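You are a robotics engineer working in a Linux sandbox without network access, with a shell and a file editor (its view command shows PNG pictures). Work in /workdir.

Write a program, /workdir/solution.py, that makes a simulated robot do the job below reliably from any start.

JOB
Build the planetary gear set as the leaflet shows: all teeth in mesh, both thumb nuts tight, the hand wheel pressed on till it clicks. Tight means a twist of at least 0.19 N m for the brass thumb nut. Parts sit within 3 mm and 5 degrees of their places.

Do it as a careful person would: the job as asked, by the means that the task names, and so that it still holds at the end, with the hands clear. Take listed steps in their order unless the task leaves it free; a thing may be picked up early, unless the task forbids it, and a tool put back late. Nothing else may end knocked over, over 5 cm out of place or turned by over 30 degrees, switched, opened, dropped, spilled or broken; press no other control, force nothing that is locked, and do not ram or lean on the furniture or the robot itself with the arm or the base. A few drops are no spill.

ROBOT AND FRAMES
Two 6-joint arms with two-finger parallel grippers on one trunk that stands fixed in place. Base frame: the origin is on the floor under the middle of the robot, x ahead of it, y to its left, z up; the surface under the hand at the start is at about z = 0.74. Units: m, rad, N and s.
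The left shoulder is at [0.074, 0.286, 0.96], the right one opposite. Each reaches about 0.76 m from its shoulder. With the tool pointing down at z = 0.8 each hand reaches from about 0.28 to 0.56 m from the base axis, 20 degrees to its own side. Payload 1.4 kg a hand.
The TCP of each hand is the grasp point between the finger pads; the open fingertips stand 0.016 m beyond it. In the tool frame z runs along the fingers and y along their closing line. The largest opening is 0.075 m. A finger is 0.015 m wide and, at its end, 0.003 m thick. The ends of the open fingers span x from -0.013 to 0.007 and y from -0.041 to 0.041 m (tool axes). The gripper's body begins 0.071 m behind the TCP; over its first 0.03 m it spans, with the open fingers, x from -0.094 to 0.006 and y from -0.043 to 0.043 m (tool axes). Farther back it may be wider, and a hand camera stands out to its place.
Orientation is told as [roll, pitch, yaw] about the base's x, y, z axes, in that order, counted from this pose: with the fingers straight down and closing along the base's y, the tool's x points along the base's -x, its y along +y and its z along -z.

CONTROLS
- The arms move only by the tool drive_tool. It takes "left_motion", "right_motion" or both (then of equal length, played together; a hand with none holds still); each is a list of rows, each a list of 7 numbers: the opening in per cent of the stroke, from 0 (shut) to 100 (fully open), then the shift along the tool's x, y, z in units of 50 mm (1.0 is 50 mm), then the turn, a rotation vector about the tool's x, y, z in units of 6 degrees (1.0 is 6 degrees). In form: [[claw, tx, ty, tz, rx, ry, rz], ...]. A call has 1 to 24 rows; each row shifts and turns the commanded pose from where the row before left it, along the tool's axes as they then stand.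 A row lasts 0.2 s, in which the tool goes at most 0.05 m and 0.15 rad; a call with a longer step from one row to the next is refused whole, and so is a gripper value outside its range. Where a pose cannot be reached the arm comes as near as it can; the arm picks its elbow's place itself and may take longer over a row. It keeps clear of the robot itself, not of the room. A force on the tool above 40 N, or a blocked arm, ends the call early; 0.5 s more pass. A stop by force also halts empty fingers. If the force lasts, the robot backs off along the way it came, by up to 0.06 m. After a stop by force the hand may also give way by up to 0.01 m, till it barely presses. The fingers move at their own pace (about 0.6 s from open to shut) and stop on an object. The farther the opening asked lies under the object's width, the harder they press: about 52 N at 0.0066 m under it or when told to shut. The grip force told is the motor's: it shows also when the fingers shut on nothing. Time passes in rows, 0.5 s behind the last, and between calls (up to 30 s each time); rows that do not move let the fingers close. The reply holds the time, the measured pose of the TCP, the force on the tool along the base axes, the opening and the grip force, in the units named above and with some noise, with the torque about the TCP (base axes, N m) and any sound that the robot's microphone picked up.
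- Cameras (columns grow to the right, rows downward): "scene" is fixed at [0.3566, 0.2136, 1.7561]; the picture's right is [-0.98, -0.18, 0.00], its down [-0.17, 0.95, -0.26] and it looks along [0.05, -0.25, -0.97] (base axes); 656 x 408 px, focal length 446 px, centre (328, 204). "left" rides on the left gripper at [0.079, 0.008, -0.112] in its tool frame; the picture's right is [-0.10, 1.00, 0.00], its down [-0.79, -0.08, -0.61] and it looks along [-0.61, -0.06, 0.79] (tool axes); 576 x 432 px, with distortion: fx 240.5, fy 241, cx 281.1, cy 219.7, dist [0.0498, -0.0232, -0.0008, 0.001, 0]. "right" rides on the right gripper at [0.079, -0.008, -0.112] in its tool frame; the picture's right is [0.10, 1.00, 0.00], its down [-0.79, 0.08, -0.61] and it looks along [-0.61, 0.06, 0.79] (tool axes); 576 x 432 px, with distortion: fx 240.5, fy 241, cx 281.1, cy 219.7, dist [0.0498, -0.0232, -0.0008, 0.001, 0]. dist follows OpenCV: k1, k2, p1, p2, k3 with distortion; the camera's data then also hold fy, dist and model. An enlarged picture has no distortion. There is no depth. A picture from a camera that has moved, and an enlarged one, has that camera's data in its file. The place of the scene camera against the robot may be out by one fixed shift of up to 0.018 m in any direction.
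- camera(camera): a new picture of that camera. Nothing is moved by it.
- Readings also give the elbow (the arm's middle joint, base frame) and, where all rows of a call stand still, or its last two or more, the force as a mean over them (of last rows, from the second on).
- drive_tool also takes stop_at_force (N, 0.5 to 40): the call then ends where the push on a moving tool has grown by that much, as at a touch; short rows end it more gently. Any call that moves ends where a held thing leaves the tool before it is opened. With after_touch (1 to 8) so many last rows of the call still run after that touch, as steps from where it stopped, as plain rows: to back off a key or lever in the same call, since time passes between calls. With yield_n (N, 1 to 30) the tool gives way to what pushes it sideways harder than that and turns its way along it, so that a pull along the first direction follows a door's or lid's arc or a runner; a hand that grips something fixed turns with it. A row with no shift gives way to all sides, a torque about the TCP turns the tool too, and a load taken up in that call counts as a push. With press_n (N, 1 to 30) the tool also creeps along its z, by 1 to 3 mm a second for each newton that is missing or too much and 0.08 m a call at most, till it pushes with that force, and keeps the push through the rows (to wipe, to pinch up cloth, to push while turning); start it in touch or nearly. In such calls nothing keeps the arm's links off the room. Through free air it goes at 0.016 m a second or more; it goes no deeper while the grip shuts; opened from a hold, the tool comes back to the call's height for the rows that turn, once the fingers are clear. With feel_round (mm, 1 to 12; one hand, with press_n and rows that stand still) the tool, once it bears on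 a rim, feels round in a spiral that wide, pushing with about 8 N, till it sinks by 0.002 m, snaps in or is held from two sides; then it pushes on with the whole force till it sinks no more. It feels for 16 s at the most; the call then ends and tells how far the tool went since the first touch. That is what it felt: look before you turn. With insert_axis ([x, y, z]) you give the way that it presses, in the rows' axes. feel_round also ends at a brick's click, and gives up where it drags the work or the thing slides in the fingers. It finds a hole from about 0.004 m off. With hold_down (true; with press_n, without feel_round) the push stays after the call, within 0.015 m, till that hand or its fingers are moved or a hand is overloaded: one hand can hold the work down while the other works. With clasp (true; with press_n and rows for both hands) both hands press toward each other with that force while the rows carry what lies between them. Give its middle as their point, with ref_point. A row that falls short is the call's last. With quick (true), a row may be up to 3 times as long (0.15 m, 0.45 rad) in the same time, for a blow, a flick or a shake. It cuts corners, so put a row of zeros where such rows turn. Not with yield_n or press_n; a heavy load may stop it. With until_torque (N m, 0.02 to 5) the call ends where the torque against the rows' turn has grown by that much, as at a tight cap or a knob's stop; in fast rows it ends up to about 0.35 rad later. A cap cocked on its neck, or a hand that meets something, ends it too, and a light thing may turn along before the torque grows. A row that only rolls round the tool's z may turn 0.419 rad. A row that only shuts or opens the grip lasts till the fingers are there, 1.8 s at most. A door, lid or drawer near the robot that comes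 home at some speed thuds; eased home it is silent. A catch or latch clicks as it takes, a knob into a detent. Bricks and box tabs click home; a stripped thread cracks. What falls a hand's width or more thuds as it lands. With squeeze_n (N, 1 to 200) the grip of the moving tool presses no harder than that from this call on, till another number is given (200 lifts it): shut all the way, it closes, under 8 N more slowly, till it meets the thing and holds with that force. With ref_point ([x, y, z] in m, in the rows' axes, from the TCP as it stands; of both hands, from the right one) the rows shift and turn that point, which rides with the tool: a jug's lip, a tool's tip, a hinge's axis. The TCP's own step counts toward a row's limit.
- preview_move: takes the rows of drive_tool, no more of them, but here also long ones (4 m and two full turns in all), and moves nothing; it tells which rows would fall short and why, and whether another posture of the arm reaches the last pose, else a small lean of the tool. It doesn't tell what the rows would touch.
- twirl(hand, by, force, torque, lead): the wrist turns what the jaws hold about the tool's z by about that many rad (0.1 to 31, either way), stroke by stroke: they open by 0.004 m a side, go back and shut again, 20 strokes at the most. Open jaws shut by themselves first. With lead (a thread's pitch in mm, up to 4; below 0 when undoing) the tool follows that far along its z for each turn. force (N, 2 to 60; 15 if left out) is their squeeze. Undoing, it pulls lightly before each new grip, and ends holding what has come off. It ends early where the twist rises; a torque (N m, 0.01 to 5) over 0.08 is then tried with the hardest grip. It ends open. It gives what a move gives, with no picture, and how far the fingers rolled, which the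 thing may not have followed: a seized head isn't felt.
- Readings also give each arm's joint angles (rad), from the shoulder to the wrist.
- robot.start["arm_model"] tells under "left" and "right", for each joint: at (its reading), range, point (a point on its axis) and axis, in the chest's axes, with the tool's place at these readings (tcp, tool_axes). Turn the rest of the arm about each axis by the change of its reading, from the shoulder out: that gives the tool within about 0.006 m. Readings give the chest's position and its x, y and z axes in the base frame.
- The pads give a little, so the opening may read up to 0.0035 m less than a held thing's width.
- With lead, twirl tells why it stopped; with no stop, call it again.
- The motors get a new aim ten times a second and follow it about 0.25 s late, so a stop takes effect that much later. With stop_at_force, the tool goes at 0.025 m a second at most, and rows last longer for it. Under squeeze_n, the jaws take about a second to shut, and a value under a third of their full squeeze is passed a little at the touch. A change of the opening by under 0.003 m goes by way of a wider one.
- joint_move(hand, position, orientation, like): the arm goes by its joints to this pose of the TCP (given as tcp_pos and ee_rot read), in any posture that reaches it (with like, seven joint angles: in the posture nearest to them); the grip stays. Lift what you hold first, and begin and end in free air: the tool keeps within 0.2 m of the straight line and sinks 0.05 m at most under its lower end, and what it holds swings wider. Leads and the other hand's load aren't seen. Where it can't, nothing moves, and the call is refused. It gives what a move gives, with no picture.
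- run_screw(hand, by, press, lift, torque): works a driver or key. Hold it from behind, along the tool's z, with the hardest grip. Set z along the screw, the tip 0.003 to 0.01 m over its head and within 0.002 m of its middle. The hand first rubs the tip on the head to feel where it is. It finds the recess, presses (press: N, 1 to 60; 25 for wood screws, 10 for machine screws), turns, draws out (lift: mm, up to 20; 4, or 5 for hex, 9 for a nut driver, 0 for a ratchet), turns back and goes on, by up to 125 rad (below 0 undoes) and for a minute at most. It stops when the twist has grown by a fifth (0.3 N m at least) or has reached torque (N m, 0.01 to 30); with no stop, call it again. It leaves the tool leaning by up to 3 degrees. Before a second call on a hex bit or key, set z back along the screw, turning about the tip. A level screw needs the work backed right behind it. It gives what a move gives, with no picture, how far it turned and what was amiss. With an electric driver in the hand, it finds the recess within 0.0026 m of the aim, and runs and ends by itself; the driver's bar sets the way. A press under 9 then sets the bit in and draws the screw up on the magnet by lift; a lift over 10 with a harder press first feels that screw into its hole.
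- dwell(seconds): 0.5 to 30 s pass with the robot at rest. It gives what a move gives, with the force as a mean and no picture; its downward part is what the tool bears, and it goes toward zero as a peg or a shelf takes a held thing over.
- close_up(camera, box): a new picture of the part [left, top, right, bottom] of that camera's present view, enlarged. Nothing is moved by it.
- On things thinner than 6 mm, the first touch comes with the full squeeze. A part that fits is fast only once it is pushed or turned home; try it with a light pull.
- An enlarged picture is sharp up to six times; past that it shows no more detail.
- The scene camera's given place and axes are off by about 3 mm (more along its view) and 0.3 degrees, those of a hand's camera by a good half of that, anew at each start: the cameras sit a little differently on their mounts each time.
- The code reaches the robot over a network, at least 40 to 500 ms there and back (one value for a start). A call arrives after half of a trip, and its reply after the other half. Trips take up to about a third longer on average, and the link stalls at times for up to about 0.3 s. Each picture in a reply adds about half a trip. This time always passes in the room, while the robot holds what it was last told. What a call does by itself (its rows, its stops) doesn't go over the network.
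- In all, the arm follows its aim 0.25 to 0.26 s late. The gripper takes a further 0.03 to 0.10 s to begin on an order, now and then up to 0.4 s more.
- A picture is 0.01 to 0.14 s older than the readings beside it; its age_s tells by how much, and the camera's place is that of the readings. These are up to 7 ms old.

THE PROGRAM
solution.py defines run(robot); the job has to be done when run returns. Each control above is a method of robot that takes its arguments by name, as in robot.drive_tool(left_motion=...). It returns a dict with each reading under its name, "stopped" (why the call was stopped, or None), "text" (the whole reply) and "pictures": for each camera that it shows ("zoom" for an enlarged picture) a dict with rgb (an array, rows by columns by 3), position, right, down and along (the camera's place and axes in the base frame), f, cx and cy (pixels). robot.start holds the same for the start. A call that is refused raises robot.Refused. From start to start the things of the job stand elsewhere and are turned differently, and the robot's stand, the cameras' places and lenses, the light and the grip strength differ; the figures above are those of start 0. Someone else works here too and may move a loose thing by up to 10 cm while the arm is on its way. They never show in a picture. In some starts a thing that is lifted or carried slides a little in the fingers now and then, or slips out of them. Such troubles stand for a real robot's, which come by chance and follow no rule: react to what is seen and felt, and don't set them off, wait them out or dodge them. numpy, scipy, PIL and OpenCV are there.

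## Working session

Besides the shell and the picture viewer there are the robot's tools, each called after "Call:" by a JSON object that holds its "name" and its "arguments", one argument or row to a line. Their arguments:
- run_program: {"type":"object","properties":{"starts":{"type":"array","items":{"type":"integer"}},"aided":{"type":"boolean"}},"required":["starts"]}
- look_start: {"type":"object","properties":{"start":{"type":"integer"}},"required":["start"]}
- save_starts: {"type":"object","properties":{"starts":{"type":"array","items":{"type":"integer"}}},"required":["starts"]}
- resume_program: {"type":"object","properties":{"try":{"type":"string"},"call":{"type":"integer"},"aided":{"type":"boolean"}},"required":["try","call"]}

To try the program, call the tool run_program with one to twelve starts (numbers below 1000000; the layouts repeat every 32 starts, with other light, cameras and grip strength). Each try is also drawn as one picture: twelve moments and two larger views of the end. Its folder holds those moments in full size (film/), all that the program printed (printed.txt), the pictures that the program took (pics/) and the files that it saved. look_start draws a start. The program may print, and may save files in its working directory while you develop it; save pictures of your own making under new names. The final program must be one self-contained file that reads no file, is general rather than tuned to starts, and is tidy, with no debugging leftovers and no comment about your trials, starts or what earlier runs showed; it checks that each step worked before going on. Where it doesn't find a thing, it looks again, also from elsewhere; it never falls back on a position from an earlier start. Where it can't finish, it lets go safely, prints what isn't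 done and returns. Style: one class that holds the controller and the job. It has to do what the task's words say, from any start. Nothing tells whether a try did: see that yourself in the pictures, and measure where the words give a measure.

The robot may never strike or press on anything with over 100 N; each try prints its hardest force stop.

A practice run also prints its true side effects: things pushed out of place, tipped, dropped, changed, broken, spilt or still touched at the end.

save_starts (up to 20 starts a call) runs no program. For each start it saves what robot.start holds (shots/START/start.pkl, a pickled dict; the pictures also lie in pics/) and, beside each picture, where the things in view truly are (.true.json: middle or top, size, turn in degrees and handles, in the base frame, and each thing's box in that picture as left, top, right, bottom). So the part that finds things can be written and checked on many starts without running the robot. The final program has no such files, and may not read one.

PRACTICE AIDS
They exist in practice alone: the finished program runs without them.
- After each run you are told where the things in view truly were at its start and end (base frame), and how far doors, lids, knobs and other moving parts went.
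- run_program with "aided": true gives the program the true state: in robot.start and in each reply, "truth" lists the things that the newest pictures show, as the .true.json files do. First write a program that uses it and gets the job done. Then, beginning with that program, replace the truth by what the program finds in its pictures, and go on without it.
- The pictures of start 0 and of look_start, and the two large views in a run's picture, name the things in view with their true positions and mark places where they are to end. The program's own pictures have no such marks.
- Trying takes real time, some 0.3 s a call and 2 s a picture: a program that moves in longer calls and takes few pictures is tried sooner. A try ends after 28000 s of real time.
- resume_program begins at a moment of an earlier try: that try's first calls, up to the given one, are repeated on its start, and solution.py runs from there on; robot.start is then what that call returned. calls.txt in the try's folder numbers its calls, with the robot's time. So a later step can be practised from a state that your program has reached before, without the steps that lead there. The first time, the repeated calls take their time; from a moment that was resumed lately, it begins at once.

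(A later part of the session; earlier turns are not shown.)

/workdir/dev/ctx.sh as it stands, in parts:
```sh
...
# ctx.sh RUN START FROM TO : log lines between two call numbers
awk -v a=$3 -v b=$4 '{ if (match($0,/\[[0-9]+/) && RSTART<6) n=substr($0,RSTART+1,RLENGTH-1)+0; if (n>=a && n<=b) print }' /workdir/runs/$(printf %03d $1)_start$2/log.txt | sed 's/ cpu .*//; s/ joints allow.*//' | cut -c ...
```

Call:
{"name": "run_program", "arguments": {
  "starts": [132,194,130,39,196,226,229,166,161,163,175,172],
  "aided": true
}}

```text
start 132: the program ran to its end; ended at 1897 s after 1110 calls; force stops 0; side effects: none; picture: runs/032_start132/film.png
truly, at the start (base frame, m): gear plate middle [0.571, -0.005, 0.77], turned 31.0 degrees; sun gear middle [0.371, 0.194, 0.764], turned 117.0 degrees; planet gear middle [0.329, -0.057, 0.752], turned -64.0 degrees; planet gear middle [0.318, -0.248, 0.752], turned 128.0 degrees; planet gear middle [0.621, -0.26, 0.752], turned 130.0 degrees; planet gear middle [0.47, -0.187, 0.752], turned 79.0 degrees; ring gear middle [0.547, 0.22, 0.751], turned -75.0 degrees; spacer sleeve middle [0.335, 0.122, 0.754], turned 129.0 degrees; spacer sleeve middle [0.348, 0.305, 0.754], turned 97.0 degrees; gear bridge middle [0.405, -0.048, 0.744], turned 91.0 degrees; brass thumb nut middle [0.534, -0.183, 0.747], turned -154.0 degrees; brass thumb nut middle [0.363, -0.176, 0.747], turned 89.0 degrees; hand wheel middle [0.43, -0.268, 0.748], turned -55.0 degrees
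truly, at the end (base frame, m): gear plate middle [0.415, 0.051, 0.77], turned 36.0 degrees; sun gear middle [0.414, 0.051, 0.776], turned 93.0 degrees; planet gear middle [0.42, 0.086, 0.764], turned -94.0 degrees; planet gear middle [0.379, 0.056, 0.764], turned -125.0 degrees; planet gear middle [0.45, 0.045, 0.764], turned 146.0 degrees; planet gear middle [0.409, 0.015, 0.764], turned 25.0 degrees; ring gear middle [0.414, 0.051, 0.763], turned -62.0 degrees; spacer sleeve middle [0.345, 0.0, 0.766], turned 166.0 degrees; spacer sleeve middle [0.485, 0.101, 0.766], turned 102.0 degrees; gear bridge middle [0.414, 0.05, 0.784], turned 36.0 degrees; brass thumb nut middle [0.484, 0.101, 0.795], turned 165.0 degrees; brass thumb nut middle [0.345, 0.0, 0.795], turned -56.0 degrees; hand wheel middle [0.414, 0.051, 0.798], turned 83.0 degrees
fitted 12 troubles 6 MB 212 TIMES {'drive_tool': [764.0, 2330.0, 1866.0], 'close_up': [315.0, 402.0, 0.0], 'camera': [2.0, 3.0, 0.0], 'joint_move': [5.0, 3.0, 4.0], 'dwell': [24.0, 97.0, 26.0]} cpu 274 wall 3262 00:19:32

start 194: the program ran to its end; ended at 700 s after 339 calls; force stops 0; side effects: none; picture: runs/032_start194/film.png
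truly, at the start (base frame, m): gear plate middle [0.481, -0.011, 0.77], turned -91.0 degrees; sun gear middle [0.299, 0.122, 0.764], turned 55.0 degrees; planet gear middle [0.479, -0.212, 0.752], turned -94.0 degrees; planet gear middle [0.365, -0.252, 0.752], turned 92.0 degrees; planet gear middle [0.282, 0.045, 0.752], turned -58.0 degrees; planet gear middle [0.368, -0.179, 0.752], turned -105.0 degrees; ring gear middle [0.54, 0.241, 0.751], turned -40.0 degrees; spacer sleeve middle [0.388, 0.132, 0.754], turned 109.0 degrees; spacer sleeve middle [0.367, 0.087, 0.754], turned 91.0 degrees; gear bridge middle [0.648, 0.035, 0.744], turned -96.0 degrees; brass thumb nut middle [0.425, -0.248, 0.747], turned 98.0 degrees; brass thumb nut middle [0.349, -0.079, 0.747], turned -142.0 degrees; hand wheel middle [0.571, -0.216, 0.748], turned 73.0 degrees
truly, at the end (base frame, m): gear plate middle [0.406, -0.004, 0.77], turned -74.0 degrees; sun gear middle [0.431, -0.063, 0.766], turned 1.0 degrees; planet gear middle [0.479, -0.212, 0.752], turned -94.0 degrees; planet gear middle [0.365, -0.252, 0.752], turned 92.0 degrees; planet gear middle [0.282, 0.045, 0.752], turned -58.0 degrees; planet gear middle [0.368, -0.179, 0.752], turned -105.0 degrees; ring gear middle [0.54, 0.241, 0.751], turned -40.0 degrees; spacer sleeve middle [0.388, 0.132, 0.754], turned 109.0 degrees; spacer sleeve middle [0.461, 0.156, 0.754], turned 106.0 degrees; gear bridge middle [0.648, 0.035, 0.744], turned -96.0 degrees; brass thumb nut middle [0.425, -0.248, 0.747], turned 98.0 degrees; brass thumb nut middle [0.441, -0.164, 0.747], turned -163.0 degrees; hand wheel middle [0.571, -0.216, 0.748], turned 73.0 degrees; gear set leaflet middle [0.822, -0.089, 0.873], turned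 -82.0 degrees
fitted 0 troubles 16 MB 205 TIMES {'drive_tool': [210.0, 484.0, 699.0], 'close_up': [126.0, 144.0, 0.0], 'camera': [2.0, 5.0, 0.0], 'joint_move': [1.0, 0.0, 1.0]} cpu 168 wall 946 00:20:01

start 130: the program ran to its end; ended at 2510 s after 1219 calls; force stops 0; side effects: none; picture: runs/032_start130/film.png
truly, at the start (base frame, m): gear plate middle [0.481, -0.011, 0.77], turned -91.0 degrees; sun gear middle [0.299, 0.122, 0.764], turned 55.0 degrees; planet gear middle [0.479, -0.212, 0.752], turned -94.0 degrees; planet gear middle [0.365, -0.252, 0.752], turned 92.0 degrees; planet gear middle [0.282, 0.045, 0.752], turned -58.0 degrees; planet gear middle [0.368, -0.179, 0.752], turned -105.0 degrees; ring gear middle [0.54, 0.241, 0.751], turned -40.0 degrees; spacer sleeve middle [0.388, 0.132, 0.754], turned 109.0 degrees; spacer sleeve middle [0.367, 0.087, 0.754], turned 91.0 degrees; gear bridge middle [0.648, 0.035, 0.744], turned -96.0 degrees; brass thumb nut middle [0.425, -0.248, 0.747], turned 98.0 degrees; brass thumb nut middle [0.349, -0.079, 0.747], turned -142.0 degrees; hand wheel middle [0.571, -0.216, 0.748], turned 73.0 degrees
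truly, at the end (base frame, m): gear plate middle [0.395, 0.003, 0.77], turned -88.0 degrees; sun gear middle [0.395, 0.003, 0.776], turned 64.0 degrees; planet gear middle [0.419, 0.029, 0.764], turned -75.0 degrees; planet gear middle [0.422, -0.022, 0.764], turned 106.0 degrees; planet gear middle [0.369, 0.027, 0.764], turned -76.0 degrees; planet gear middle [0.371, -0.024, 0.764], turned -74.0 degrees; ring gear middle [0.396, 0.002, 0.763], turned -89.0 degrees; spacer sleeve middle [0.392, 0.089, 0.766], turned 81.0 degrees; spacer sleeve middle [0.399, -0.083, 0.766], turned 64.0 degrees; gear bridge middle [0.395, 0.003, 0.784], turned -88.0 degrees; brass thumb nut middle [0.399, -0.083, 0.795], turned 22.0 degrees; brass thumb nut middle [0.392, 0.088, 0.795], turned 103.0 degrees; hand wheel middle [0.395, 0.003, 0.798], turned 115.0 degrees; gear set leaflet middle [0.822, -0.089, 0.873], turned -82.0 degrees
fitted 12 troubles 10 MB 218 TIMES {'drive_tool': [832.0, 2777.0, 2463.0], 'close_up': [353.0, 554.0, 0.0], 'camera': [2.0, 3.0, 0.0], 'joint_move': [8.0, 7.0, 9.0], 'dwell': [24.0, 117.0, 35.0]} cpu 332 wall 3939 00:19:32

start 39: the program ran to its end; ended at 1898 s after 1137 calls; force stops 0; side effects: none; picture: runs/032_start39/film.png
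truly, at the start (base frame, m): gear plate middle [0.455, 0.041, 0.77], turned -78.0 degrees; sun gear middle [0.297, 0.288, 0.764], turned -82.0 degrees; planet gear middle [0.405, -0.233, 0.752], turned 68.0 degrees; planet gear middle [0.255, -0.104, 0.752], turned -65.0 degrees; planet gear middle [0.511, -0.189, 0.752], turned 165.0 degrees; planet gear middle [0.268, -0.204, 0.752], turned 65.0 degrees; ring gear middle [0.505, 0.309, 0.751], turned 128.0 degrees; spacer sleeve middle [0.194, 0.174, 0.754], turned -119.0 degrees; spacer sleeve middle [0.217, 0.265, 0.754], turned 177.0 degrees; gear bridge middle [0.286, 0.12, 0.744], turned 110.0 degrees; brass thumb nut middle [0.45, -0.136, 0.747], turned -149.0 degrees; brass thumb nut middle [0.331, -0.124, 0.747], turned 46.0 degrees; hand wheel middle [0.58, -0.193, 0.748], turned -11.0 degrees; gear set leaflet middle [0.734, 0.022, 0.873], turned -94.0 degrees
truly, at the end (base frame, m): gear plate middle [0.354, 0.027, 0.77], turned -75.0 degrees; sun gear middle [0.354, 0.027, 0.776], turned -105.0 degrees; planet gear middle [0.323, 0.045, 0.764], turned 120.0 degrees; planet gear middle [0.336, -0.004, 0.764], turned -90.0 degrees; planet gear middle [0.372, 0.058, 0.764], turned -150.0 degrees; planet gear middle [0.385, 0.009, 0.764], turned 60.0 degrees; ring gear middle [0.354, 0.027, 0.763], turned 65.0 degrees; spacer sleeve middle [0.332, 0.11, 0.766], turned 118.0 degrees; gear bridge middle [0.354, 0.028, 0.784], turned 105.0 degrees; brass thumb nut middle [0.332, 0.111, 0.795], turned 72.0 degrees; brass thumb nut middle [0.376, -0.056, 0.795], turned 103.0 degrees; hand wheel middle [0.354, 0.027, 0.798], turned -156.0 degrees
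fitted 12 troubles 6 MB 214 TIMES {'drive_tool': [779.0, 2197.0, 1855.0], 'close_up': [315.0, 392.0, 0.0], 'camera': [2.0, 3.0, 0.0], 'joint_move': [5.0, 3.0, 4.0], 'dwell': [36.0, 142.0, 39.0]} cpu 280 wall 3153 00:20:27

start 196: the program ran to its end; ended at 1920 s after 1094 calls; force stops 0; side effects: none; picture: runs/032_start196/film.png
truly, at the start (base frame, m): gear plate middle [0.571, -0.005, 0.77], turned 31.0 degrees; sun gear middle [0.371, 0.194, 0.764], turned 117.0 degrees; planet gear middle [0.329, -0.057, 0.752], turned -64.0 degrees; planet gear middle [0.318, -0.248, 0.752], turned 128.0 degrees; planet gear middle [0.621, -0.26, 0.752], turned 130.0 degrees; planet gear middle [0.47, -0.187, 0.752], turned 79.0 degrees; ring gear middle [0.547, 0.22, 0.751], turned -75.0 degrees; spacer sleeve middle [0.335, 0.122, 0.754], turned 129.0 degrees; spacer sleeve middle [0.348, 0.305, 0.754], turned 97.0 degrees; gear bridge middle [0.405, -0.048, 0.744], turned 91.0 degrees; brass thumb nut middle [0.534, -0.183, 0.747], turned -154.0 degrees; brass thumb nut middle [0.363, -0.176, 0.747], turned 89.0 degrees; hand wheel middle [0.43, -0.268, 0.748], turned -55.0 degrees
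truly, at the end (base frame, m): gear plate middle [0.416, 0.136, 0.77], turned 28.0 degrees; sun gear middle [0.416, 0.136, 0.776], turned 118.0 degrees; planet gear middle [0.451, 0.125, 0.764], turned -47.0 degrees; planet gear middle [0.406, 0.101, 0.764], turned 163.0 degrees; planet gear middle [0.427, 0.17, 0.764], turned 162.0 degrees; planet gear middle [0.382, 0.146, 0.764], turned 132.0 degrees; ring gear middle [0.417, 0.136, 0.763], turned -22.0 degrees; spacer sleeve middle [0.341, 0.095, 0.766], turned 172.0 degrees; spacer sleeve middle [0.492, 0.176, 0.766], turned 95.0 degrees; gear bridge middle [0.416, 0.136, 0.784], turned 28.0 degrees; brass thumb nut middle [0.341, 0.095, 0.795], turned 15.0 degrees; brass thumb nut middle [0.492, 0.176, 0.795], turned 175.0 degrees; hand wheel middle [0.416, 0.136, 0.798], turned -1.0 degrees
fitted 12 troubles 3 MB 207 TIMES {'drive_tool': [754.0, 2284.0, 1880.0], 'close_up': [303.0, 392.0, 0.0], 'camera': [2.0, 4.0, 0.0], 'joint_move': [5.0, 4.0, 5.0], 'dwell': [30.0, 127.0, 35.0]} cpu 247 wall 3216 00:19:32

start 226: the program ran to its end; ended at 1972 s after 1080 calls; force stops 0; side effects: none; picture: runs/032_start226/film.png
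truly, at the start (base frame, m): gear plate middle [0.481, -0.011, 0.77], turned -91.0 degrees; sun gear middle [0.299, 0.122, 0.764], turned 55.0 degrees; planet gear middle [0.479, -0.212, 0.752], turned -94.0 degrees; planet gear middle [0.365, -0.252, 0.752], turned 92.0 degrees; planet gear middle [0.282, 0.045, 0.752], turned -58.0 degrees; planet gear middle [0.368, -0.179, 0.752], turned -105.0 degrees; ring gear middle [0.54, 0.241, 0.751], turned -40.0 degrees; spacer sleeve middle [0.388, 0.132, 0.754], turned 109.0 degrees; spacer sleeve middle [0.367, 0.087, 0.754], turned 91.0 degrees; gear bridge middle [0.648, 0.035, 0.744], turned -96.0 degrees; brass thumb nut middle [0.425, -0.248, 0.747], turned 98.0 degrees; brass thumb nut middle [0.349, -0.079, 0.747], turned -142.0 degrees; hand wheel middle [0.571, -0.216, 0.748], turned 73.0 degrees
truly, at the end (base frame, m): gear plate middle [0.411, -0.012, 0.77], turned -93.0 degrees; planet gear middle [0.435, -0.038, 0.764], turned -108.0 degrees; planet gear middle [0.437, 0.012, 0.764], turned 41.0 degrees; planet gear middle [0.387, 0.015, 0.764], turned -80.0 degrees; planet gear middle [0.384, -0.036, 0.764], turned -80.0 degrees; ring gear middle [0.411, -0.011, 0.763], turned -103.0 degrees; spacer sleeve middle [0.407, -0.097, 0.766], turned -167.0 degrees; spacer sleeve middle [0.415, 0.074, 0.766], turned 43.0 degrees; gear bridge middle [0.411, -0.012, 0.784], turned -93.0 degrees; brass thumb nut middle [0.415, 0.074, 0.795], turned -146.0 degrees; brass thumb nut middle [0.406, -0.098, 0.795], turned -166.0 degrees; hand wheel middle [0.411, -0.011, 0.798], turned 110.0 degrees
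fitted 12 troubles 5 MB 215 TIMES {'drive_tool': [735.0, 2277.0, 1931.0], 'close_up': [308.0, 409.0, 0.0], 'camera': [2.0, 3.0, 0.0], 'joint_move': [5.0, 4.0, 4.0], 'dwell': [30.0, 120.0, 36.0]} cpu 282 wall 3245 00:19:59

start 229: the program ran to its end; ended at 1867 s after 1045 calls; force stops 0; side effects: none; picture: runs/032_start229/film.png
truly, at the start (base frame, m): gear plate middle [0.569, -0.069, 0.77], turned 100.0 degrees; sun gear middle [0.363, 0.205, 0.764], turned 30.0 degrees; planet gear middle [0.426, -0.043, 0.752], turned -44.0 degrees; planet gear middle [0.341, -0.345, 0.752], turned -163.0 degrees; planet gear middle [0.501, -0.24, 0.752], turned 13.0 degrees; planet gear middle [0.493, -0.345, 0.752], turned 32.0 degrees; ring gear middle [0.572, 0.137, 0.751], turned -95.0 degrees; spacer sleeve middle [0.443, 0.049, 0.754], turned 168.0 degrees; spacer sleeve middle [0.396, 0.276, 0.754], turned -72.0 degrees; gear bridge middle [0.332, -0.036, 0.744], turned -71.0 degrees; brass thumb nut middle [0.344, -0.244, 0.747], turned 95.0 degrees; brass thumb nut middle [0.649, -0.33, 0.747], turned -159.0 degrees; hand wheel middle [0.411, -0.345, 0.748], turned 7.0 degrees
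truly, at the end (base frame, m): gear plate middle [0.383, -0.002, 0.77], turned 108.0 degrees; sun gear middle [0.384, -0.002, 0.776], turned -11.0 degrees; planet gear middle [0.352, 0.014, 0.764], turned -29.0 degrees; planet gear middle [0.4, 0.03, 0.764], turned -57.0 degrees; planet gear middle [0.416, -0.018, 0.764], turned 34.0 degrees; planet gear middle [0.367, -0.034, 0.764], turned 93.0 degrees; ring gear middle [0.384, -0.002, 0.763], turned 178.0 degrees; spacer sleeve middle [0.357, 0.079, 0.766], turned 72.0 degrees; spacer sleeve middle [0.41, -0.084, 0.766], turned -128.0 degrees; gear bridge middle [0.383, -0.002, 0.784], turned -72.0 degrees; brass thumb nut middle [0.41, -0.084, 0.795], turned 78.0 degrees; brass thumb nut middle [0.356, 0.079, 0.795], turned -143.0 degrees; hand wheel middle [0.384, -0.002, 0.798], turned 79.0 degrees
fitted 12 troubles 6 MB 212 TIMES {'drive_tool': [715.0, 2206.0, 1829.0], 'close_up': [296.0, 405.0, 0.0], 'camera': [2.0, 4.0, 0.0], 'joint_move': [5.0, 4.0, 4.0], 'dwell': [27.0, 115.0, 33.0]} cpu 236 wall 3118 00:20:03

start 166: the program ran to its end; ended at 2002 s after 1117 calls; force stops 0; side effects: none; picture: runs/032_start166/film.png
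truly, at the start (base frame, m): gear plate middle [0.535, 0.032, 0.77], turned -81.0 degrees; sun gear middle [0.351, 0.221, 0.764], turned 15.0 degrees; planet gear middle [0.278, -0.153, 0.752], turned 96.0 degrees; planet gear middle [0.449, -0.187, 0.752], turned -36.0 degrees; planet gear middle [0.379, -0.249, 0.752], turned 94.0 degrees; planet gear middle [0.581, -0.126, 0.752], turned 119.0 degrees; ring gear middle [0.491, 0.307, 0.751], turned -35.0 degrees; spacer sleeve middle [0.439, -0.115, 0.754], turned -5.0 degrees; spacer sleeve middle [0.412, 0.116, 0.754], turned -151.0 degrees; gear bridge middle [0.288, -0.006, 0.744], turned -77.0 degrees; brass thumb nut middle [0.363, -0.119, 0.747], turned 151.0 degrees; brass thumb nut middle [0.272, -0.242, 0.747], turned -159.0 degrees; hand wheel middle [0.682, -0.153, 0.748], turned 70.0 degrees
truly, at the end (base frame, m): gear plate middle [0.351, 0.043, 0.77], turned -135.0 degrees; sun gear middle [0.351, 0.044, 0.776], turned -73.0 degrees; planet gear middle [0.315, 0.043, 0.764], turned 59.0 degrees; planet gear middle [0.35, 0.079, 0.764], turned 31.0 degrees; planet gear middle [0.351, 0.007, 0.764], turned -31.0 degrees; planet gear middle [0.387, 0.044, 0.764], turned 90.0 degrees; ring gear middle [0.35, 0.043, 0.763], turned -154.0 degrees; spacer sleeve middle [0.29, -0.018, 0.766], turned -20.0 degrees; spacer sleeve middle [0.411, 0.105, 0.766], turned 134.0 degrees; gear bridge middle [0.351, 0.044, 0.784], turned -135.0 degrees; brass thumb nut middle [0.29, -0.018, 0.795], turned -127.0 degrees; brass thumb nut middle [0.411, 0.105, 0.795], turned -132.0 degrees; hand wheel middle [0.351, 0.044, 0.798], turned 146.0 degrees
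fitted 12 troubles 5 MB 207 TIMES {'drive_tool': [772.0, 2319.0, 1955.0], 'close_up': [304.0, 422.0, 0.0], 'camera': [2.0, 4.0, 0.0], 'joint_move': [6.0, 5.0, 6.0], 'dwell': [33.0, 145.0, 40.0]} cpu 260 wall 3299 00:20:31

start 161: the program ran to its end; ended at 1892 s after 976 calls; force stops 0; side effects: none; picture: runs/032_start161/film.png
truly, at the start (base frame, m): gear plate middle [0.414, 0.114, 0.77], turned -176.0 degrees; sun gear middle [0.274, 0.424, 0.764], turned -12.0 degrees; planet gear middle [0.367, -0.114, 0.752], turned -47.0 degrees; planet gear middle [0.294, -0.179, 0.752], turned 171.0 degrees; planet gear middle [0.516, -0.054, 0.752], turned 75.0 degrees; planet gear middle [0.59, -0.099, 0.752], turned -48.0 degrees; ring gear middle [0.557, 0.418, 0.751], turned -19.0 degrees; spacer sleeve middle [0.367, 0.266, 0.754], turned 155.0 degrees; spacer sleeve middle [0.322, 0.493, 0.754], turned -46.0 degrees; gear bridge middle [0.234, 0.132, 0.744], turned 80.0 degrees; brass thumb nut middle [0.574, 0.227, 0.747], turned -48.0 degrees; brass thumb nut middle [0.613, 0.137, 0.747], turned -167.0 degrees; hand wheel middle [0.568, 0.033, 0.748], turned -18.0 degrees
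truly, at the end (base frame, m): gear plate middle [0.359, 0.051, 0.77], turned -178.0 degrees; sun gear middle [0.359, 0.051, 0.776], turned -118.0 degrees; planet gear middle [0.332, 0.076, 0.764], turned -102.0 degrees; planet gear middle [0.334, 0.025, 0.764], turned -162.0 degrees; planet gear middle [0.385, 0.027, 0.764], turned 78.0 degrees; planet gear middle [0.383, 0.078, 0.764], turned -42.0 degrees; ring gear middle [0.359, 0.052, 0.763], turned 22.0 degrees; spacer sleeve middle [0.273, 0.048, 0.766], turned -172.0 degrees; gear bridge middle [0.359, 0.051, 0.784], turned 2.0 degrees; brass thumb nut middle [0.273, 0.048, 0.795], turned 171.0 degrees; brass thumb nut middle [0.445, 0.055, 0.795], turned 28.0 degrees; hand wheel middle [0.359, 0.051, 0.798], turned -27.0 degrees
fitted 12 troubles 4 MB 208 TIMES {'drive_tool': [661.0, 2096.0, 1848.0], 'close_up': [281.0, 414.0, 0.0], 'camera': [2.0, 4.0, 0.0], 'joint_move': [5.0, 5.0, 5.0], 'dwell': [27.0, 127.0, 37.0]} cpu 222 wall 2987 00:20:30

start 163: the program ran to its end; ended at 2129 s after 1206 calls; force stops 0; side effects: none; picture: runs/032_start163/film.png
truly, at the start (base frame, m): gear plate middle [0.574, -0.03, 0.77], turned -6.0 degrees; sun gear middle [0.465, 0.11, 0.764], turned -105.0 degrees; planet gear middle [0.49, -0.219, 0.752], turned -98.0 degrees; planet gear middle [0.448, -0.287, 0.752], turned 8.0 degrees; planet gear middle [0.352, -0.331, 0.752], turned 83.0 degrees; planet gear middle [0.714, -0.291, 0.752], turned 133.0 degrees; ring gear middle [0.553, 0.234, 0.751], turned 9.0 degrees; spacer sleeve middle [0.631, 0.097, 0.754], turned 64.0 degrees; spacer sleeve middle [0.399, 0.326, 0.754], turned -34.0 degrees; gear bridge middle [0.366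, -0.101, 0.744], turned -114.0 degrees; brass thumb nut middle [0.339, -0.233, 0.747], turned 81.0 degrees; brass thumb nut middle [0.462, -0.341, 0.747], turned 96.0 degrees; hand wheel middle [0.602, -0.207, 0.748], turned 166.0 degrees
truly, at the end (base frame, m): gear plate middle [0.418, -0.143, 0.77], turned -25.0 degrees; sun gear middle [0.418, -0.143, 0.776], turned -145.0 degrees; planet gear middle [0.452, -0.131, 0.764], turned -10.0 degrees; planet gear middle [0.385, -0.155, 0.764], turned 20.0 degrees; planet gear middle [0.431, -0.177, 0.764], turned 111.0 degrees; planet gear middle [0.406, -0.109, 0.764], turned 168.0 degrees; ring gear middle [0.419, -0.143, 0.763], turned -5.0 degrees; spacer sleeve middle [0.496, -0.18, 0.766], turned -97.0 degrees; gear bridge middle [0.418, -0.143, 0.784], turned 155.0 degrees; brass thumb nut middle [0.34, -0.107, 0.795], turned 64.0 degrees; brass thumb nut middle [0.496, -0.179, 0.795], turned -77.0 degrees; hand wheel middle [0.418, -0.143, 0.798], turned 177.0 degrees
fitted 12 troubles 3 MB 214 TIMES {'drive_tool': [837.0, 2553.0, 2087.0], 'close_up': [332.0, 437.0, 0.0], 'camera': [2.0, 3.0, 0.0], 'joint_move': [5.0, 4.0, 5.0], 'dwell': [30.0, 124.0, 36.0]} cpu 290 wall 3561 00:19:32

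start 175: the program ran to its end; ended at 1036 s after 630 calls; force stops 0; side effects: none; picture: runs/032_start175/film.png
truly, at the start (base frame, m): gear plate middle [0.592, -0.012, 0.77], turned 170.0 degrees; sun gear middle [0.446, 0.324, 0.764], turned 56.0 degrees; planet gear middle [0.438, -0.2, 0.752], turned -87.0 degrees; planet gear middle [0.362, -0.281, 0.752], turned 159.0 degrees; planet gear middle [0.315, -0.143, 0.752], turned 82.0 degrees; planet gear middle [0.629, -0.192, 0.752], turned -42.0 degrees; ring gear middle [0.62, 0.249, 0.751], turned -31.0 degrees; spacer sleeve middle [0.317, 0.249, 0.754], turned 7.0 degrees; spacer sleeve middle [0.444, 0.263, 0.754], turned -168.0 degrees; gear bridge middle [0.397, 0.069, 0.744], turned 114.0 degrees; brass thumb nut middle [0.542, -0.146, 0.747], turned -86.0 degrees; brass thumb nut middle [0.483, -0.269, 0.747], turned 27.0 degrees; hand wheel middle [0.386, -0.101, 0.748], turned -83.0 degrees
truly, at the end (base frame, m): gear plate middle [0.417, 0.134, 0.77], turned 160.0 degrees; sun gear middle [0.417, 0.133, 0.776], turned 40.0 degrees; planet gear middle [0.402, 0.166, 0.764], turned -65.0 degrees; planet gear middle [0.385, 0.118, 0.764], turned -154.0 degrees; planet gear middle [0.433, 0.101, 0.764], turned 115.0 degrees; planet gear middle [0.45, 0.149, 0.764], turned -5.0 degrees; ring gear middle [0.417, 0.134, 0.763], turned -50.0 degrees; spacer sleeve middle [0.336, 0.162, 0.766], turned 2.0 degrees; spacer sleeve middle [0.377, 0.149, 0.766], turned -26.0 degrees; gear bridge middle [0.357, 0.335, 0.744], turned 113.0 degrees; brass thumb nut middle [0.542, -0.146, 0.747], turned -86.0 degrees; brass thumb nut middle [0.483, -0.269, 0.747], turned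 27.0 degrees; hand wheel middle [0.386, -0.101, 0.748], turned -83.0 degrees; gear set leaflet middle [0.841, -0.082, 0.873], turned -92.0 degrees
fitted 7 troubles 16 MB 214 TIMES {'drive_tool': [397.0, 817.0, 1034.0], 'close_up': [229.0, 273.0, 0.0], 'camera': [2.0, 3.0, 0.0], 'joint_move': [2.0, 1.0, 2.0]} cpu 161 wall 1400 00:20:01

start 172: the program ran to its end; ended at 1823 s after 1055 calls; force stops 0; side effects: none; picture: runs/032_start172/film.png
truly, at the start (base frame, m): gear plate middle [0.543, 0.044, 0.77], turned -168.0 degrees; sun gear middle [0.309, 0.337, 0.764], turned 35.0 degrees; planet gear middle [0.323, -0.124, 0.752], turned 35.0 degrees; planet gear middle [0.536, -0.15, 0.752], turned -180.0 degrees; planet gear middle [0.409, -0.119, 0.752], turned -69.0 degrees; planet gear middle [0.628, -0.245, 0.752], turned -121.0 degrees; ring gear middle [0.557, 0.246, 0.751], turned 39.0 degrees; spacer sleeve middle [0.447, 0.386, 0.754], turned -132.0 degrees; spacer sleeve middle [0.425, 0.248, 0.754], turned -163.0 degrees; gear bridge middle [0.314, 0.019, 0.744], turned -105.0 degrees; brass thumb nut middle [0.477, -0.145, 0.747], turned 32.0 degrees; brass thumb nut middle [0.358, -0.226, 0.747], turned -67.0 degrees; hand wheel middle [0.625, -0.172, 0.748], turned 118.0 degrees
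truly, at the end (base frame, m): gear plate middle [0.347, 0.024, 0.77], turned 178.0 degrees; planet gear middle [0.321, -0.001, 0.764], turned 44.0 degrees; planet gear middle [0.371, -0.002, 0.764], turned -137.0 degrees; planet gear middle [0.322, 0.05, 0.764], turned -16.0 degrees; planet gear middle [0.373, 0.048, 0.764], turned -76.0 degrees; ring gear middle [0.346, 0.023, 0.763], turned -11.0 degrees; gear bridge middle [0.347, 0.024, 0.784], turned -2.0 degrees; brass thumb nut middle [0.433, 0.021, 0.795], turned 37.0 degrees; brass thumb nut middle [0.261, 0.026, 0.795], turned -13.0 degrees; hand wheel middle [0.347, 0.024, 0.798], turned 174.0 degrees
fitted 12 troubles 5 MB 208 TIMES {'drive_tool': [725.0, 2157.0, 1784.0], 'close_up': [294.0, 394.0, 0.0], 'camera': [2.0, 3.0, 0.0], 'joint_move': [7.0, 6.0, 6.0], 'dwell': [27.0, 112.0, 32.0]} cpu 235 wall 3054 00:20:33
```

```bash
cd /workdir; for s in 194 175; do echo "== $s"; grep  'DROP \|FALLEN\|failed\|left the tool\|take.*lean [1-9]\|put_down\|Error' runs/032_start$s/log.txt | cut -c1-150 | head -36; done
```

```text
== 194
[85-94] put_down (460.0 160.0 740.0 yaw -15.0 lean 0.0) tool [ 4.5 -0.4  0.1] r 424 cpu 0.1
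[110-119] put_down (440.0 -160.0 740.0 yaw 20.0 lean 0.0) tool [-0.3 -0.2  0.1] r 405 cpu 0.1
DROP sun gear row 8 (403.2 -1.7 817.1 yaw -73.5 lean 0.5) from plate 2
A step has failed: the left hand has lost its hold.
   [172] FALLEN sun gear 0.77/174 at (406.5 -65.0 777.1 yaw -120.8 lean 115.5) low 753.0 TRUE [ 3.4 -2.3 -0.8] tilt 115
A step has failed: the sun gear cannot be gripped as it has fallen.
   [183] FALLEN sun gear 0.80/180 at (406.7 -64.7 777.0 yaw -120.7 lean 115.4) low 752.9 TRUE [ 3.2 -2.6 -0.8] tilt 115
A step has failed: the sun gear cannot be gripped as it has fallen.
   [194] FALLEN sun gear 0.82/182 at (406.9 -65.0 776.8 yaw -120.6 lean 115.2) low 753.0 TRUE [ 3.1 -2.4 -0.7] tilt 115
A step has failed: the sun gear cannot be gripped as it has fallen.
   [205] FALLEN sun gear 0.78/182 at (407.6 -64.1 775.9 yaw -179.3 lean 115.2) low 751.7 TRUE [ 2.2 -2.9  0.2] tilt 115
A step has failed: the sun gear cannot be gripped as it has fallen.
   [216] FALLEN sun gear 0.80/257 at (407.7 -63.5 777.5 yaw -128.5 lean 113.9) low 754.4 TRUE [ 2.  -3.8 -1.8] tilt 115
A step has failed: the sun gear cannot be gripped as it has fallen.
   [227] FALLEN sun gear 0.78/194 at (406.2 -64.8 776.7 yaw -156.9 lean 111.7) low 754.0 TRUE [ 3.3 -3.5 -1.9] tilt 115
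A step has failed: the sun gear has fallen over.
   [238] FALLEN sun gear 0.79/173 at (406.2 -65.4 778.0 yaw -46.4 lean 115.5) low 753.8 TRUE [ 3.7 -2.  -1.8] tilt 115
A step has failed: the sun gear cannot be gripped as it has fallen.
   [249] FALLEN sun gear 0.82/185 at (407.6 -63.8 776.0 yaw -47.3 lean 115.0) low 752.2 TRUE [ 2.2 -3.2  0. ] tilt 115
A step has failed: the sun gear cannot be gripped as it has fallen.
   [260] FALLEN sun gear 0.78/173 at (406.1 -64.9 777.3 yaw -46.7 lean 115.2) low 753.4 TRUE [ 3.8 -2.6 -1.2] tilt 115
A step has failed: the sun gear cannot be gripped as it has fallen.
   [271] FALLEN sun gear 0.82/183 at (407.8 -64.2 776.1 yaw -80.8 lean 115.1) low 752.2 TRUE [ 2.  -2.9  0. ] tilt 115
A step has failed: the sun gear cannot be gripped as it has fallen.
   [282] FALLEN sun gear 0.81/192 at (407.9 -65.0 775.8 yaw -80.7 lean 114.9) low 752.1 TRUE [ 1.9 -2.2  0.2] tilt 115
A step has failed: the sun gear cannot be gripped as it has fallen.
   [306] FALLEN sun gear 0.77/158 at (406.3 -63.6 776.6 yaw -178.8 lean 115.0) low 752.5 TRUE [ 3.6 -3.8 -0.5] tilt 115
A step has failed: the sun gear has fallen over.
   [317] FALLEN sun gear 0.84/186 at (407.6 -64.0 776.5 yaw -178.4 lean 115.1) low 752.3 TRUE [ 2.2 -3.  -0.4] tilt 115
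A step has failed: the sun gear cannot be gripped as it has fallen.
   [328] FALLEN sun gear 0.79/167 at (405.8 -65.6 778.1 yaw 0.9 lean 115.4) low 753.7 TRUE [ 4.2 -1.9 -1.9] tilt 115
A step has failed: the sun gear cannot be gripped as it has fallen.
   [339] FALLEN sun gear 0.74/137 at (405.6 -65.4 777.4 yaw -121.2 lean 116.6) low 752.5 TRUE [ 4.7 -2.3 -0.8] tilt 115
A step has failed: the sun gear cannot be gripped as it has fallen.
== 175
[85-94] put_down (360.0 340.0 740.0 yaw -67.5 lean 0.0) tool [-75.2  -0.7   0. ] r 303 cpu 0.2
A step has failed: the fingers did not get hold of the plate.
DROP spacer sleeve row 7 (338.9 164.8 814.5 yaw -20.2 lean 0.2) from plate 87
A step has failed: the left hand has lost its hold.
   [426] FALLEN spacer sleeve 0.33/63 at (357.3 165.8 798.2 yaw -26.8 lean 42.9) low 793.0 TRUE [ 29.  -16.  -42.4] tilt 114
A step has failed: the spacer sleeve is not where it fell.
   [436] FALLEN spacer sleeve 0.31/47 at (485.0 89.0 761.3 yaw 1.0 lean 32.5) low 757.0 TRUE [-107.6   52.6   -6.9] tilt 114
A step has failed: the spacer sleeve is not where it fell.
   [445] FALLEN spacer sleeve 0.26/42 at (419.6 204.1 768.1 yaw 118.1 lean 116.6) low 748.6 TRUE [-54.6 -52.3   4.2] tilt 114
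A step has failed: the spacer sleeve is not where it fell.
   [454] FALLEN spacer sleeve 0.28/56 at (354.5 169.6 804.5 yaw -26.5 lean 42.9) low 799.2 TRUE [ 31.9 -19.4 -48.6] tilt 114
A step has failed: the spacer sleeve is not where it fell.
   [464] FALLEN spacer sleeve 0.42/63 at (404.3 95.8 762.8 yaw -4.7 lean 27.3) low 759.3 TRUE [-23.6  58.4  -9.1] tilt 114
A step has failed: the spacer sleeve is not where it fell.
A step has failed: the spacer sleeve cannot be gripped as it lies.
A step has failed: the spacer sleeve cannot be gripped as it lies.
   [522] FALLEN spacer sleeve 0.43/71 at (269.9 159.2 746.0 yaw -5.0 lean 45.1) low 740.4 TRUE [69.4 12.  10.2] tilt 0
A step has failed: the spacer sleeve is not where it was.
   [546] FALLEN spacer sleeve 0.43/32 at (433.0 52.9 740.6 yaw 68.8 lean 90.0) low 732.7 TRUE [-43.1  91.   25.4] tilt 114
A step has failed: the spacer sleeve is not where it was.
   [559] FALLEN spacer sleeve 0.30/40 at (468.9 187.6 757.8 yaw 83.5 lean 95.1) low 747.6 TRUE [-105.   -34.3    9.4] tilt 114
A step has failed: the spacer sleeve is not where it was.
A step has failed: the spacer sleeve cannot be gripped as it lies.
A step has failed: the left arm fell short (None).
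   [611] FALLEN spacer sleeve 0.43/72 at (328.7 158.0 762.4 yaw -0.1 lean 4.7) low 761.8 TRUE [  8.2   4.6 -10.2] tilt 0
A step has failed: the spacer sleeve is not where it was.
   [630] FALLEN spacer sleeve 0.02/19 at (408.6 -116.6 746.7 yaw 12.2 lean 75.0) low 739.3 TRUE [-27.5 252.9  15.7] tilt 114
A step has failed: the spacer sleeve is not where it was.
```

```bash
cd /workdir; for s in 132 130 39 196 226 229 166 161 163 172; do echo "== $s"; grep  'DROP \|FALLEN\|failed\|Error' runs/032_start$s/log.txt | sed 's/A step has failed: the/F:/; s/ at (.*lean/ lean/; s/low.*tilt/true/; s/DROP \(.*\) row.*from/DROP \1/; s/FALLEN//; s/thumb nut/nut/; s/hand has lost its hold/lost/' | tr -s ' ' | tr '\n' '|' ; echo; done
```

```text
== 132
 [76] spacer sleeve 0.18/45 lean 14.1) true 0|F: spacer sleeve is not where it was.| [162] spacer sleeve 0.04/50 lean 28.0) true 0|F: spacer sleeve is not where it was.|DROP sun gear plate 1|F: left lost.| [217] sun gear 0.96/357 lean 0.6) true 0| [458] spacer sleeve 0.52/67 lean 87.9) true 0|F: spacer sleeve is not where it was.|DROP nut plate 89|F: right lost.| [602] nut 0.94/271 lean 179.1) true 180| [630] nut 0.93/239 lean 89.9) true 90| [660] nut 0.98/232 lean 0.7) true 0|DROP nut plate 87|F: right lost.| [869] nut 0.96/224 lean 0.4) true 0|
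== 130
DROP sun gear plate 4|F: left lost.| [170] sun gear 0.75/160 lean 116.1) true 115|F: right lost.| [198] sun gear 0.77/169 lean 103.5) true 103| [226] sun gear 0.75/168 lean 114.4) true 114| [252] sun gear 0.91/338 lean 0.7) true 0|F: right lost.| [383] planet gear 0.05/75 lean 104.2) true 0|F: planet gear is not where it fell.| [392] planet gear 0.91/311 lean 0.2) true 0|DROP nut plate 87|F: right lost.| [664] nut 0.02/21 lean 70.9) true 0|F: nut is not where it fell.| [674] nut 0.87/202 lean 89.0) true 90| [702] nut 0.92/267 lean 178.6) true 180|F: nut has fallen over.| [712] nut 0.89/257 lean 178.3) true 180| [743] nut 0.89/228 lean 89.9) true 90| [772] nut 0.99/235 lean 0.4) true 0|DROP nut plate 116|F: right lost.| [980] nut 0.99/229 lean 0.4) true 0|F: right lost.|F: right lost.| [1006] nut 0.98/229 lean 0.3) true 0|
== 39
DROP planet gear plate 37|F: right lost.| [214] planet gear 0.86/285 lean 0.2) true 0| [248] planet gear 0.00/6 lean 119.5) true 0|F: planet gear is not where it was.|DROP nut plate 87|F: right lost.| [539] nut 0.96/276 lean 179.1) true 180| [567] nut 0.95/244 lean 90.1) true 90| [595] nut 0.99/234 lean 0.7) true 0|DROP nut plate 83|F: left lost.| [820] nut 0.00/4 lean 75.3) true 180|F: nut is not where it fell.| [829] nut 0.00/0 lean 75.0) true 180|F: nut is not where it fell.| [839] nut 0.95/267 lean 179.4) true 180| [871] nut 0.92/253 lean 88.5) true 90| [901] nut 1.00/234 lean 0.7) true 0|
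== 196
DROP nut plate 162|F: right lost.| [579] nut 0.99/234 lean 0.6) true 0|DROP nut plate 170|F: right lost.| [790] nut 0.92/264 lean 179.5) true 180| [817] nut 0.96/267 lean 88.8) true 90|DROP hand wheel plate 227|F: right lost.| [1055] hand wheel 0.99/156 lean 0.3) true 0|
== 226
 [104] nut 0.00/0 lean 75.2) true 0|F: nut is not where it was.|DROP ring gear plate 36|F: left lost.| [360] ring gear 0.04/137 lean 29.0) true 6|F: ring gear is not where it fell.| [371] ring gear 0.94/802 lean 5.7) true 6|DROP nut plate 86|F: left lost.| [593] nut 0.96/275 lean 179.1) true 180| [619] nut 0.90/232 lean 90.1) true 90| [647] nut 0.97/229 lean 0.7) true 0|DROP nut plate 80|F: right lost.| [859] nut 0.97/230 lean 0.5) true 0|
== 229
 [405] spacer sleeve 0.30/56 lean 89.9) true 0|F: spacer sleeve is not where it was.| [414] spacer sleeve 0.25/45 lean 91.0) true 0|F: spacer sleeve is not where it was.| [463] spacer sleeve 0.34/58 lean 122.4) true 0|F: spacer sleeve is not where it was.|DROP nut plate 87|F: right lost.| [571] nut 0.97/226 lean 0.1) true 0|DROP nut plate 276|F: right lost.| [782] nut 0.97/228 lean 0.2) true 0|DROP hand wheel plate 70|F: right lost.| [1004] hand wheel 0.99/156 lean 0.3) true 0|
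== 166
 [149] sun gear 0.00/2 lean 104.9) true 0|F: sun gear is not where it was.|DROP planet gear plate 70|F: right lost.| [320] planet gear 0.88/266 lean 0.4) true 0|DROP nut plate 88|F: right lost.| [535] nut 0.99/283 lean 179.7) true 180| [565] nut 0.87/234 lean 89.9) true 90|DROP nut plate 16|F: right lost.| [802] nut 0.97/228 lean 0.9) true 0|F: plate is not where it was.|
== 161
DROP planet gear plate 54|F: right lost.| [209] planet gear 0.90/322 lean 0.5) true 0| [292] planet gear 0.00/1 lean 75.1) true 0|F: planet gear is not where it was.|DROP nut plate 87|F: left lost.| [506] nut 0.97/229 lean 0.4) true 0|DROP nut plate 81|F: left lost.| [746] nut 0.97/228 lean 0.8) true 0|
== 163
DROP planet gear plate 37|F: right lost.| [299] planet gear 0.83/163 lean 178.8) true 180| [332] planet gear 0.78/238 lean 90.1) true 90| [363] planet gear 0.95/338 lean 0.1) true 0|DROP nut plate 42|F: right lost.| [715] nut 0.97/278 lean 179.9) true 180| [741] nut 0.89/235 lean 90.3) true 90| [767] nut 0.96/227 lean 0.3) true 0|DROP nut plate 86|F: right lost.| [975] nut 0.97/223 lean 0.2) true 0|
== 172
F: left lost.| [98] bridge 0.87/300 lean 9.8) true 0|F: right lost.| [128] bridge 0.83/246 lean 1.9) true 0|DROP planet gear plate 152|F: right lost.| [372] planet gear 0.92/294 lean 0.4) true 0|DROP nut plate 77|F: right lost.| [578] nut 0.95/226 lean 0.8) true 0|DROP nut plate 84|F: right lost.| [791] nut 1.00/233 lean 0.3) true 0|
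```

```bash
cd /workdir; ls; wc -l src/*.py; cat src/mk.sh; ls runs | tail -20
```

```text
dev
pics
runs
shots
solution.py
src
start0
   428 src/a_base.py
   340 src/b_vision.py
  1055 src/c_job.py
    31 src/cfg.py
   105 src/d_dev.py
  1823 src/final.py
  3782 total
cd /workdir/src; cat a_base.py b_vision.py c_job.py > final.py; if [ "$1" = final ]; then cp final.py ../solution.py; else cat final.py d_dev.py > ../solution.py; fi; python3 -c "import ast;ast.parse(open('../solution.py').read())"
029_start132
029_start133
029_start135
029_start136
029_start137
029_start138
029_start140
029_start142
032_start130
032_start132
032_start161
032_start163
032_start166
032_start172
032_start175
032_start194
032_start196
032_start226
032_start229
032_start39
```

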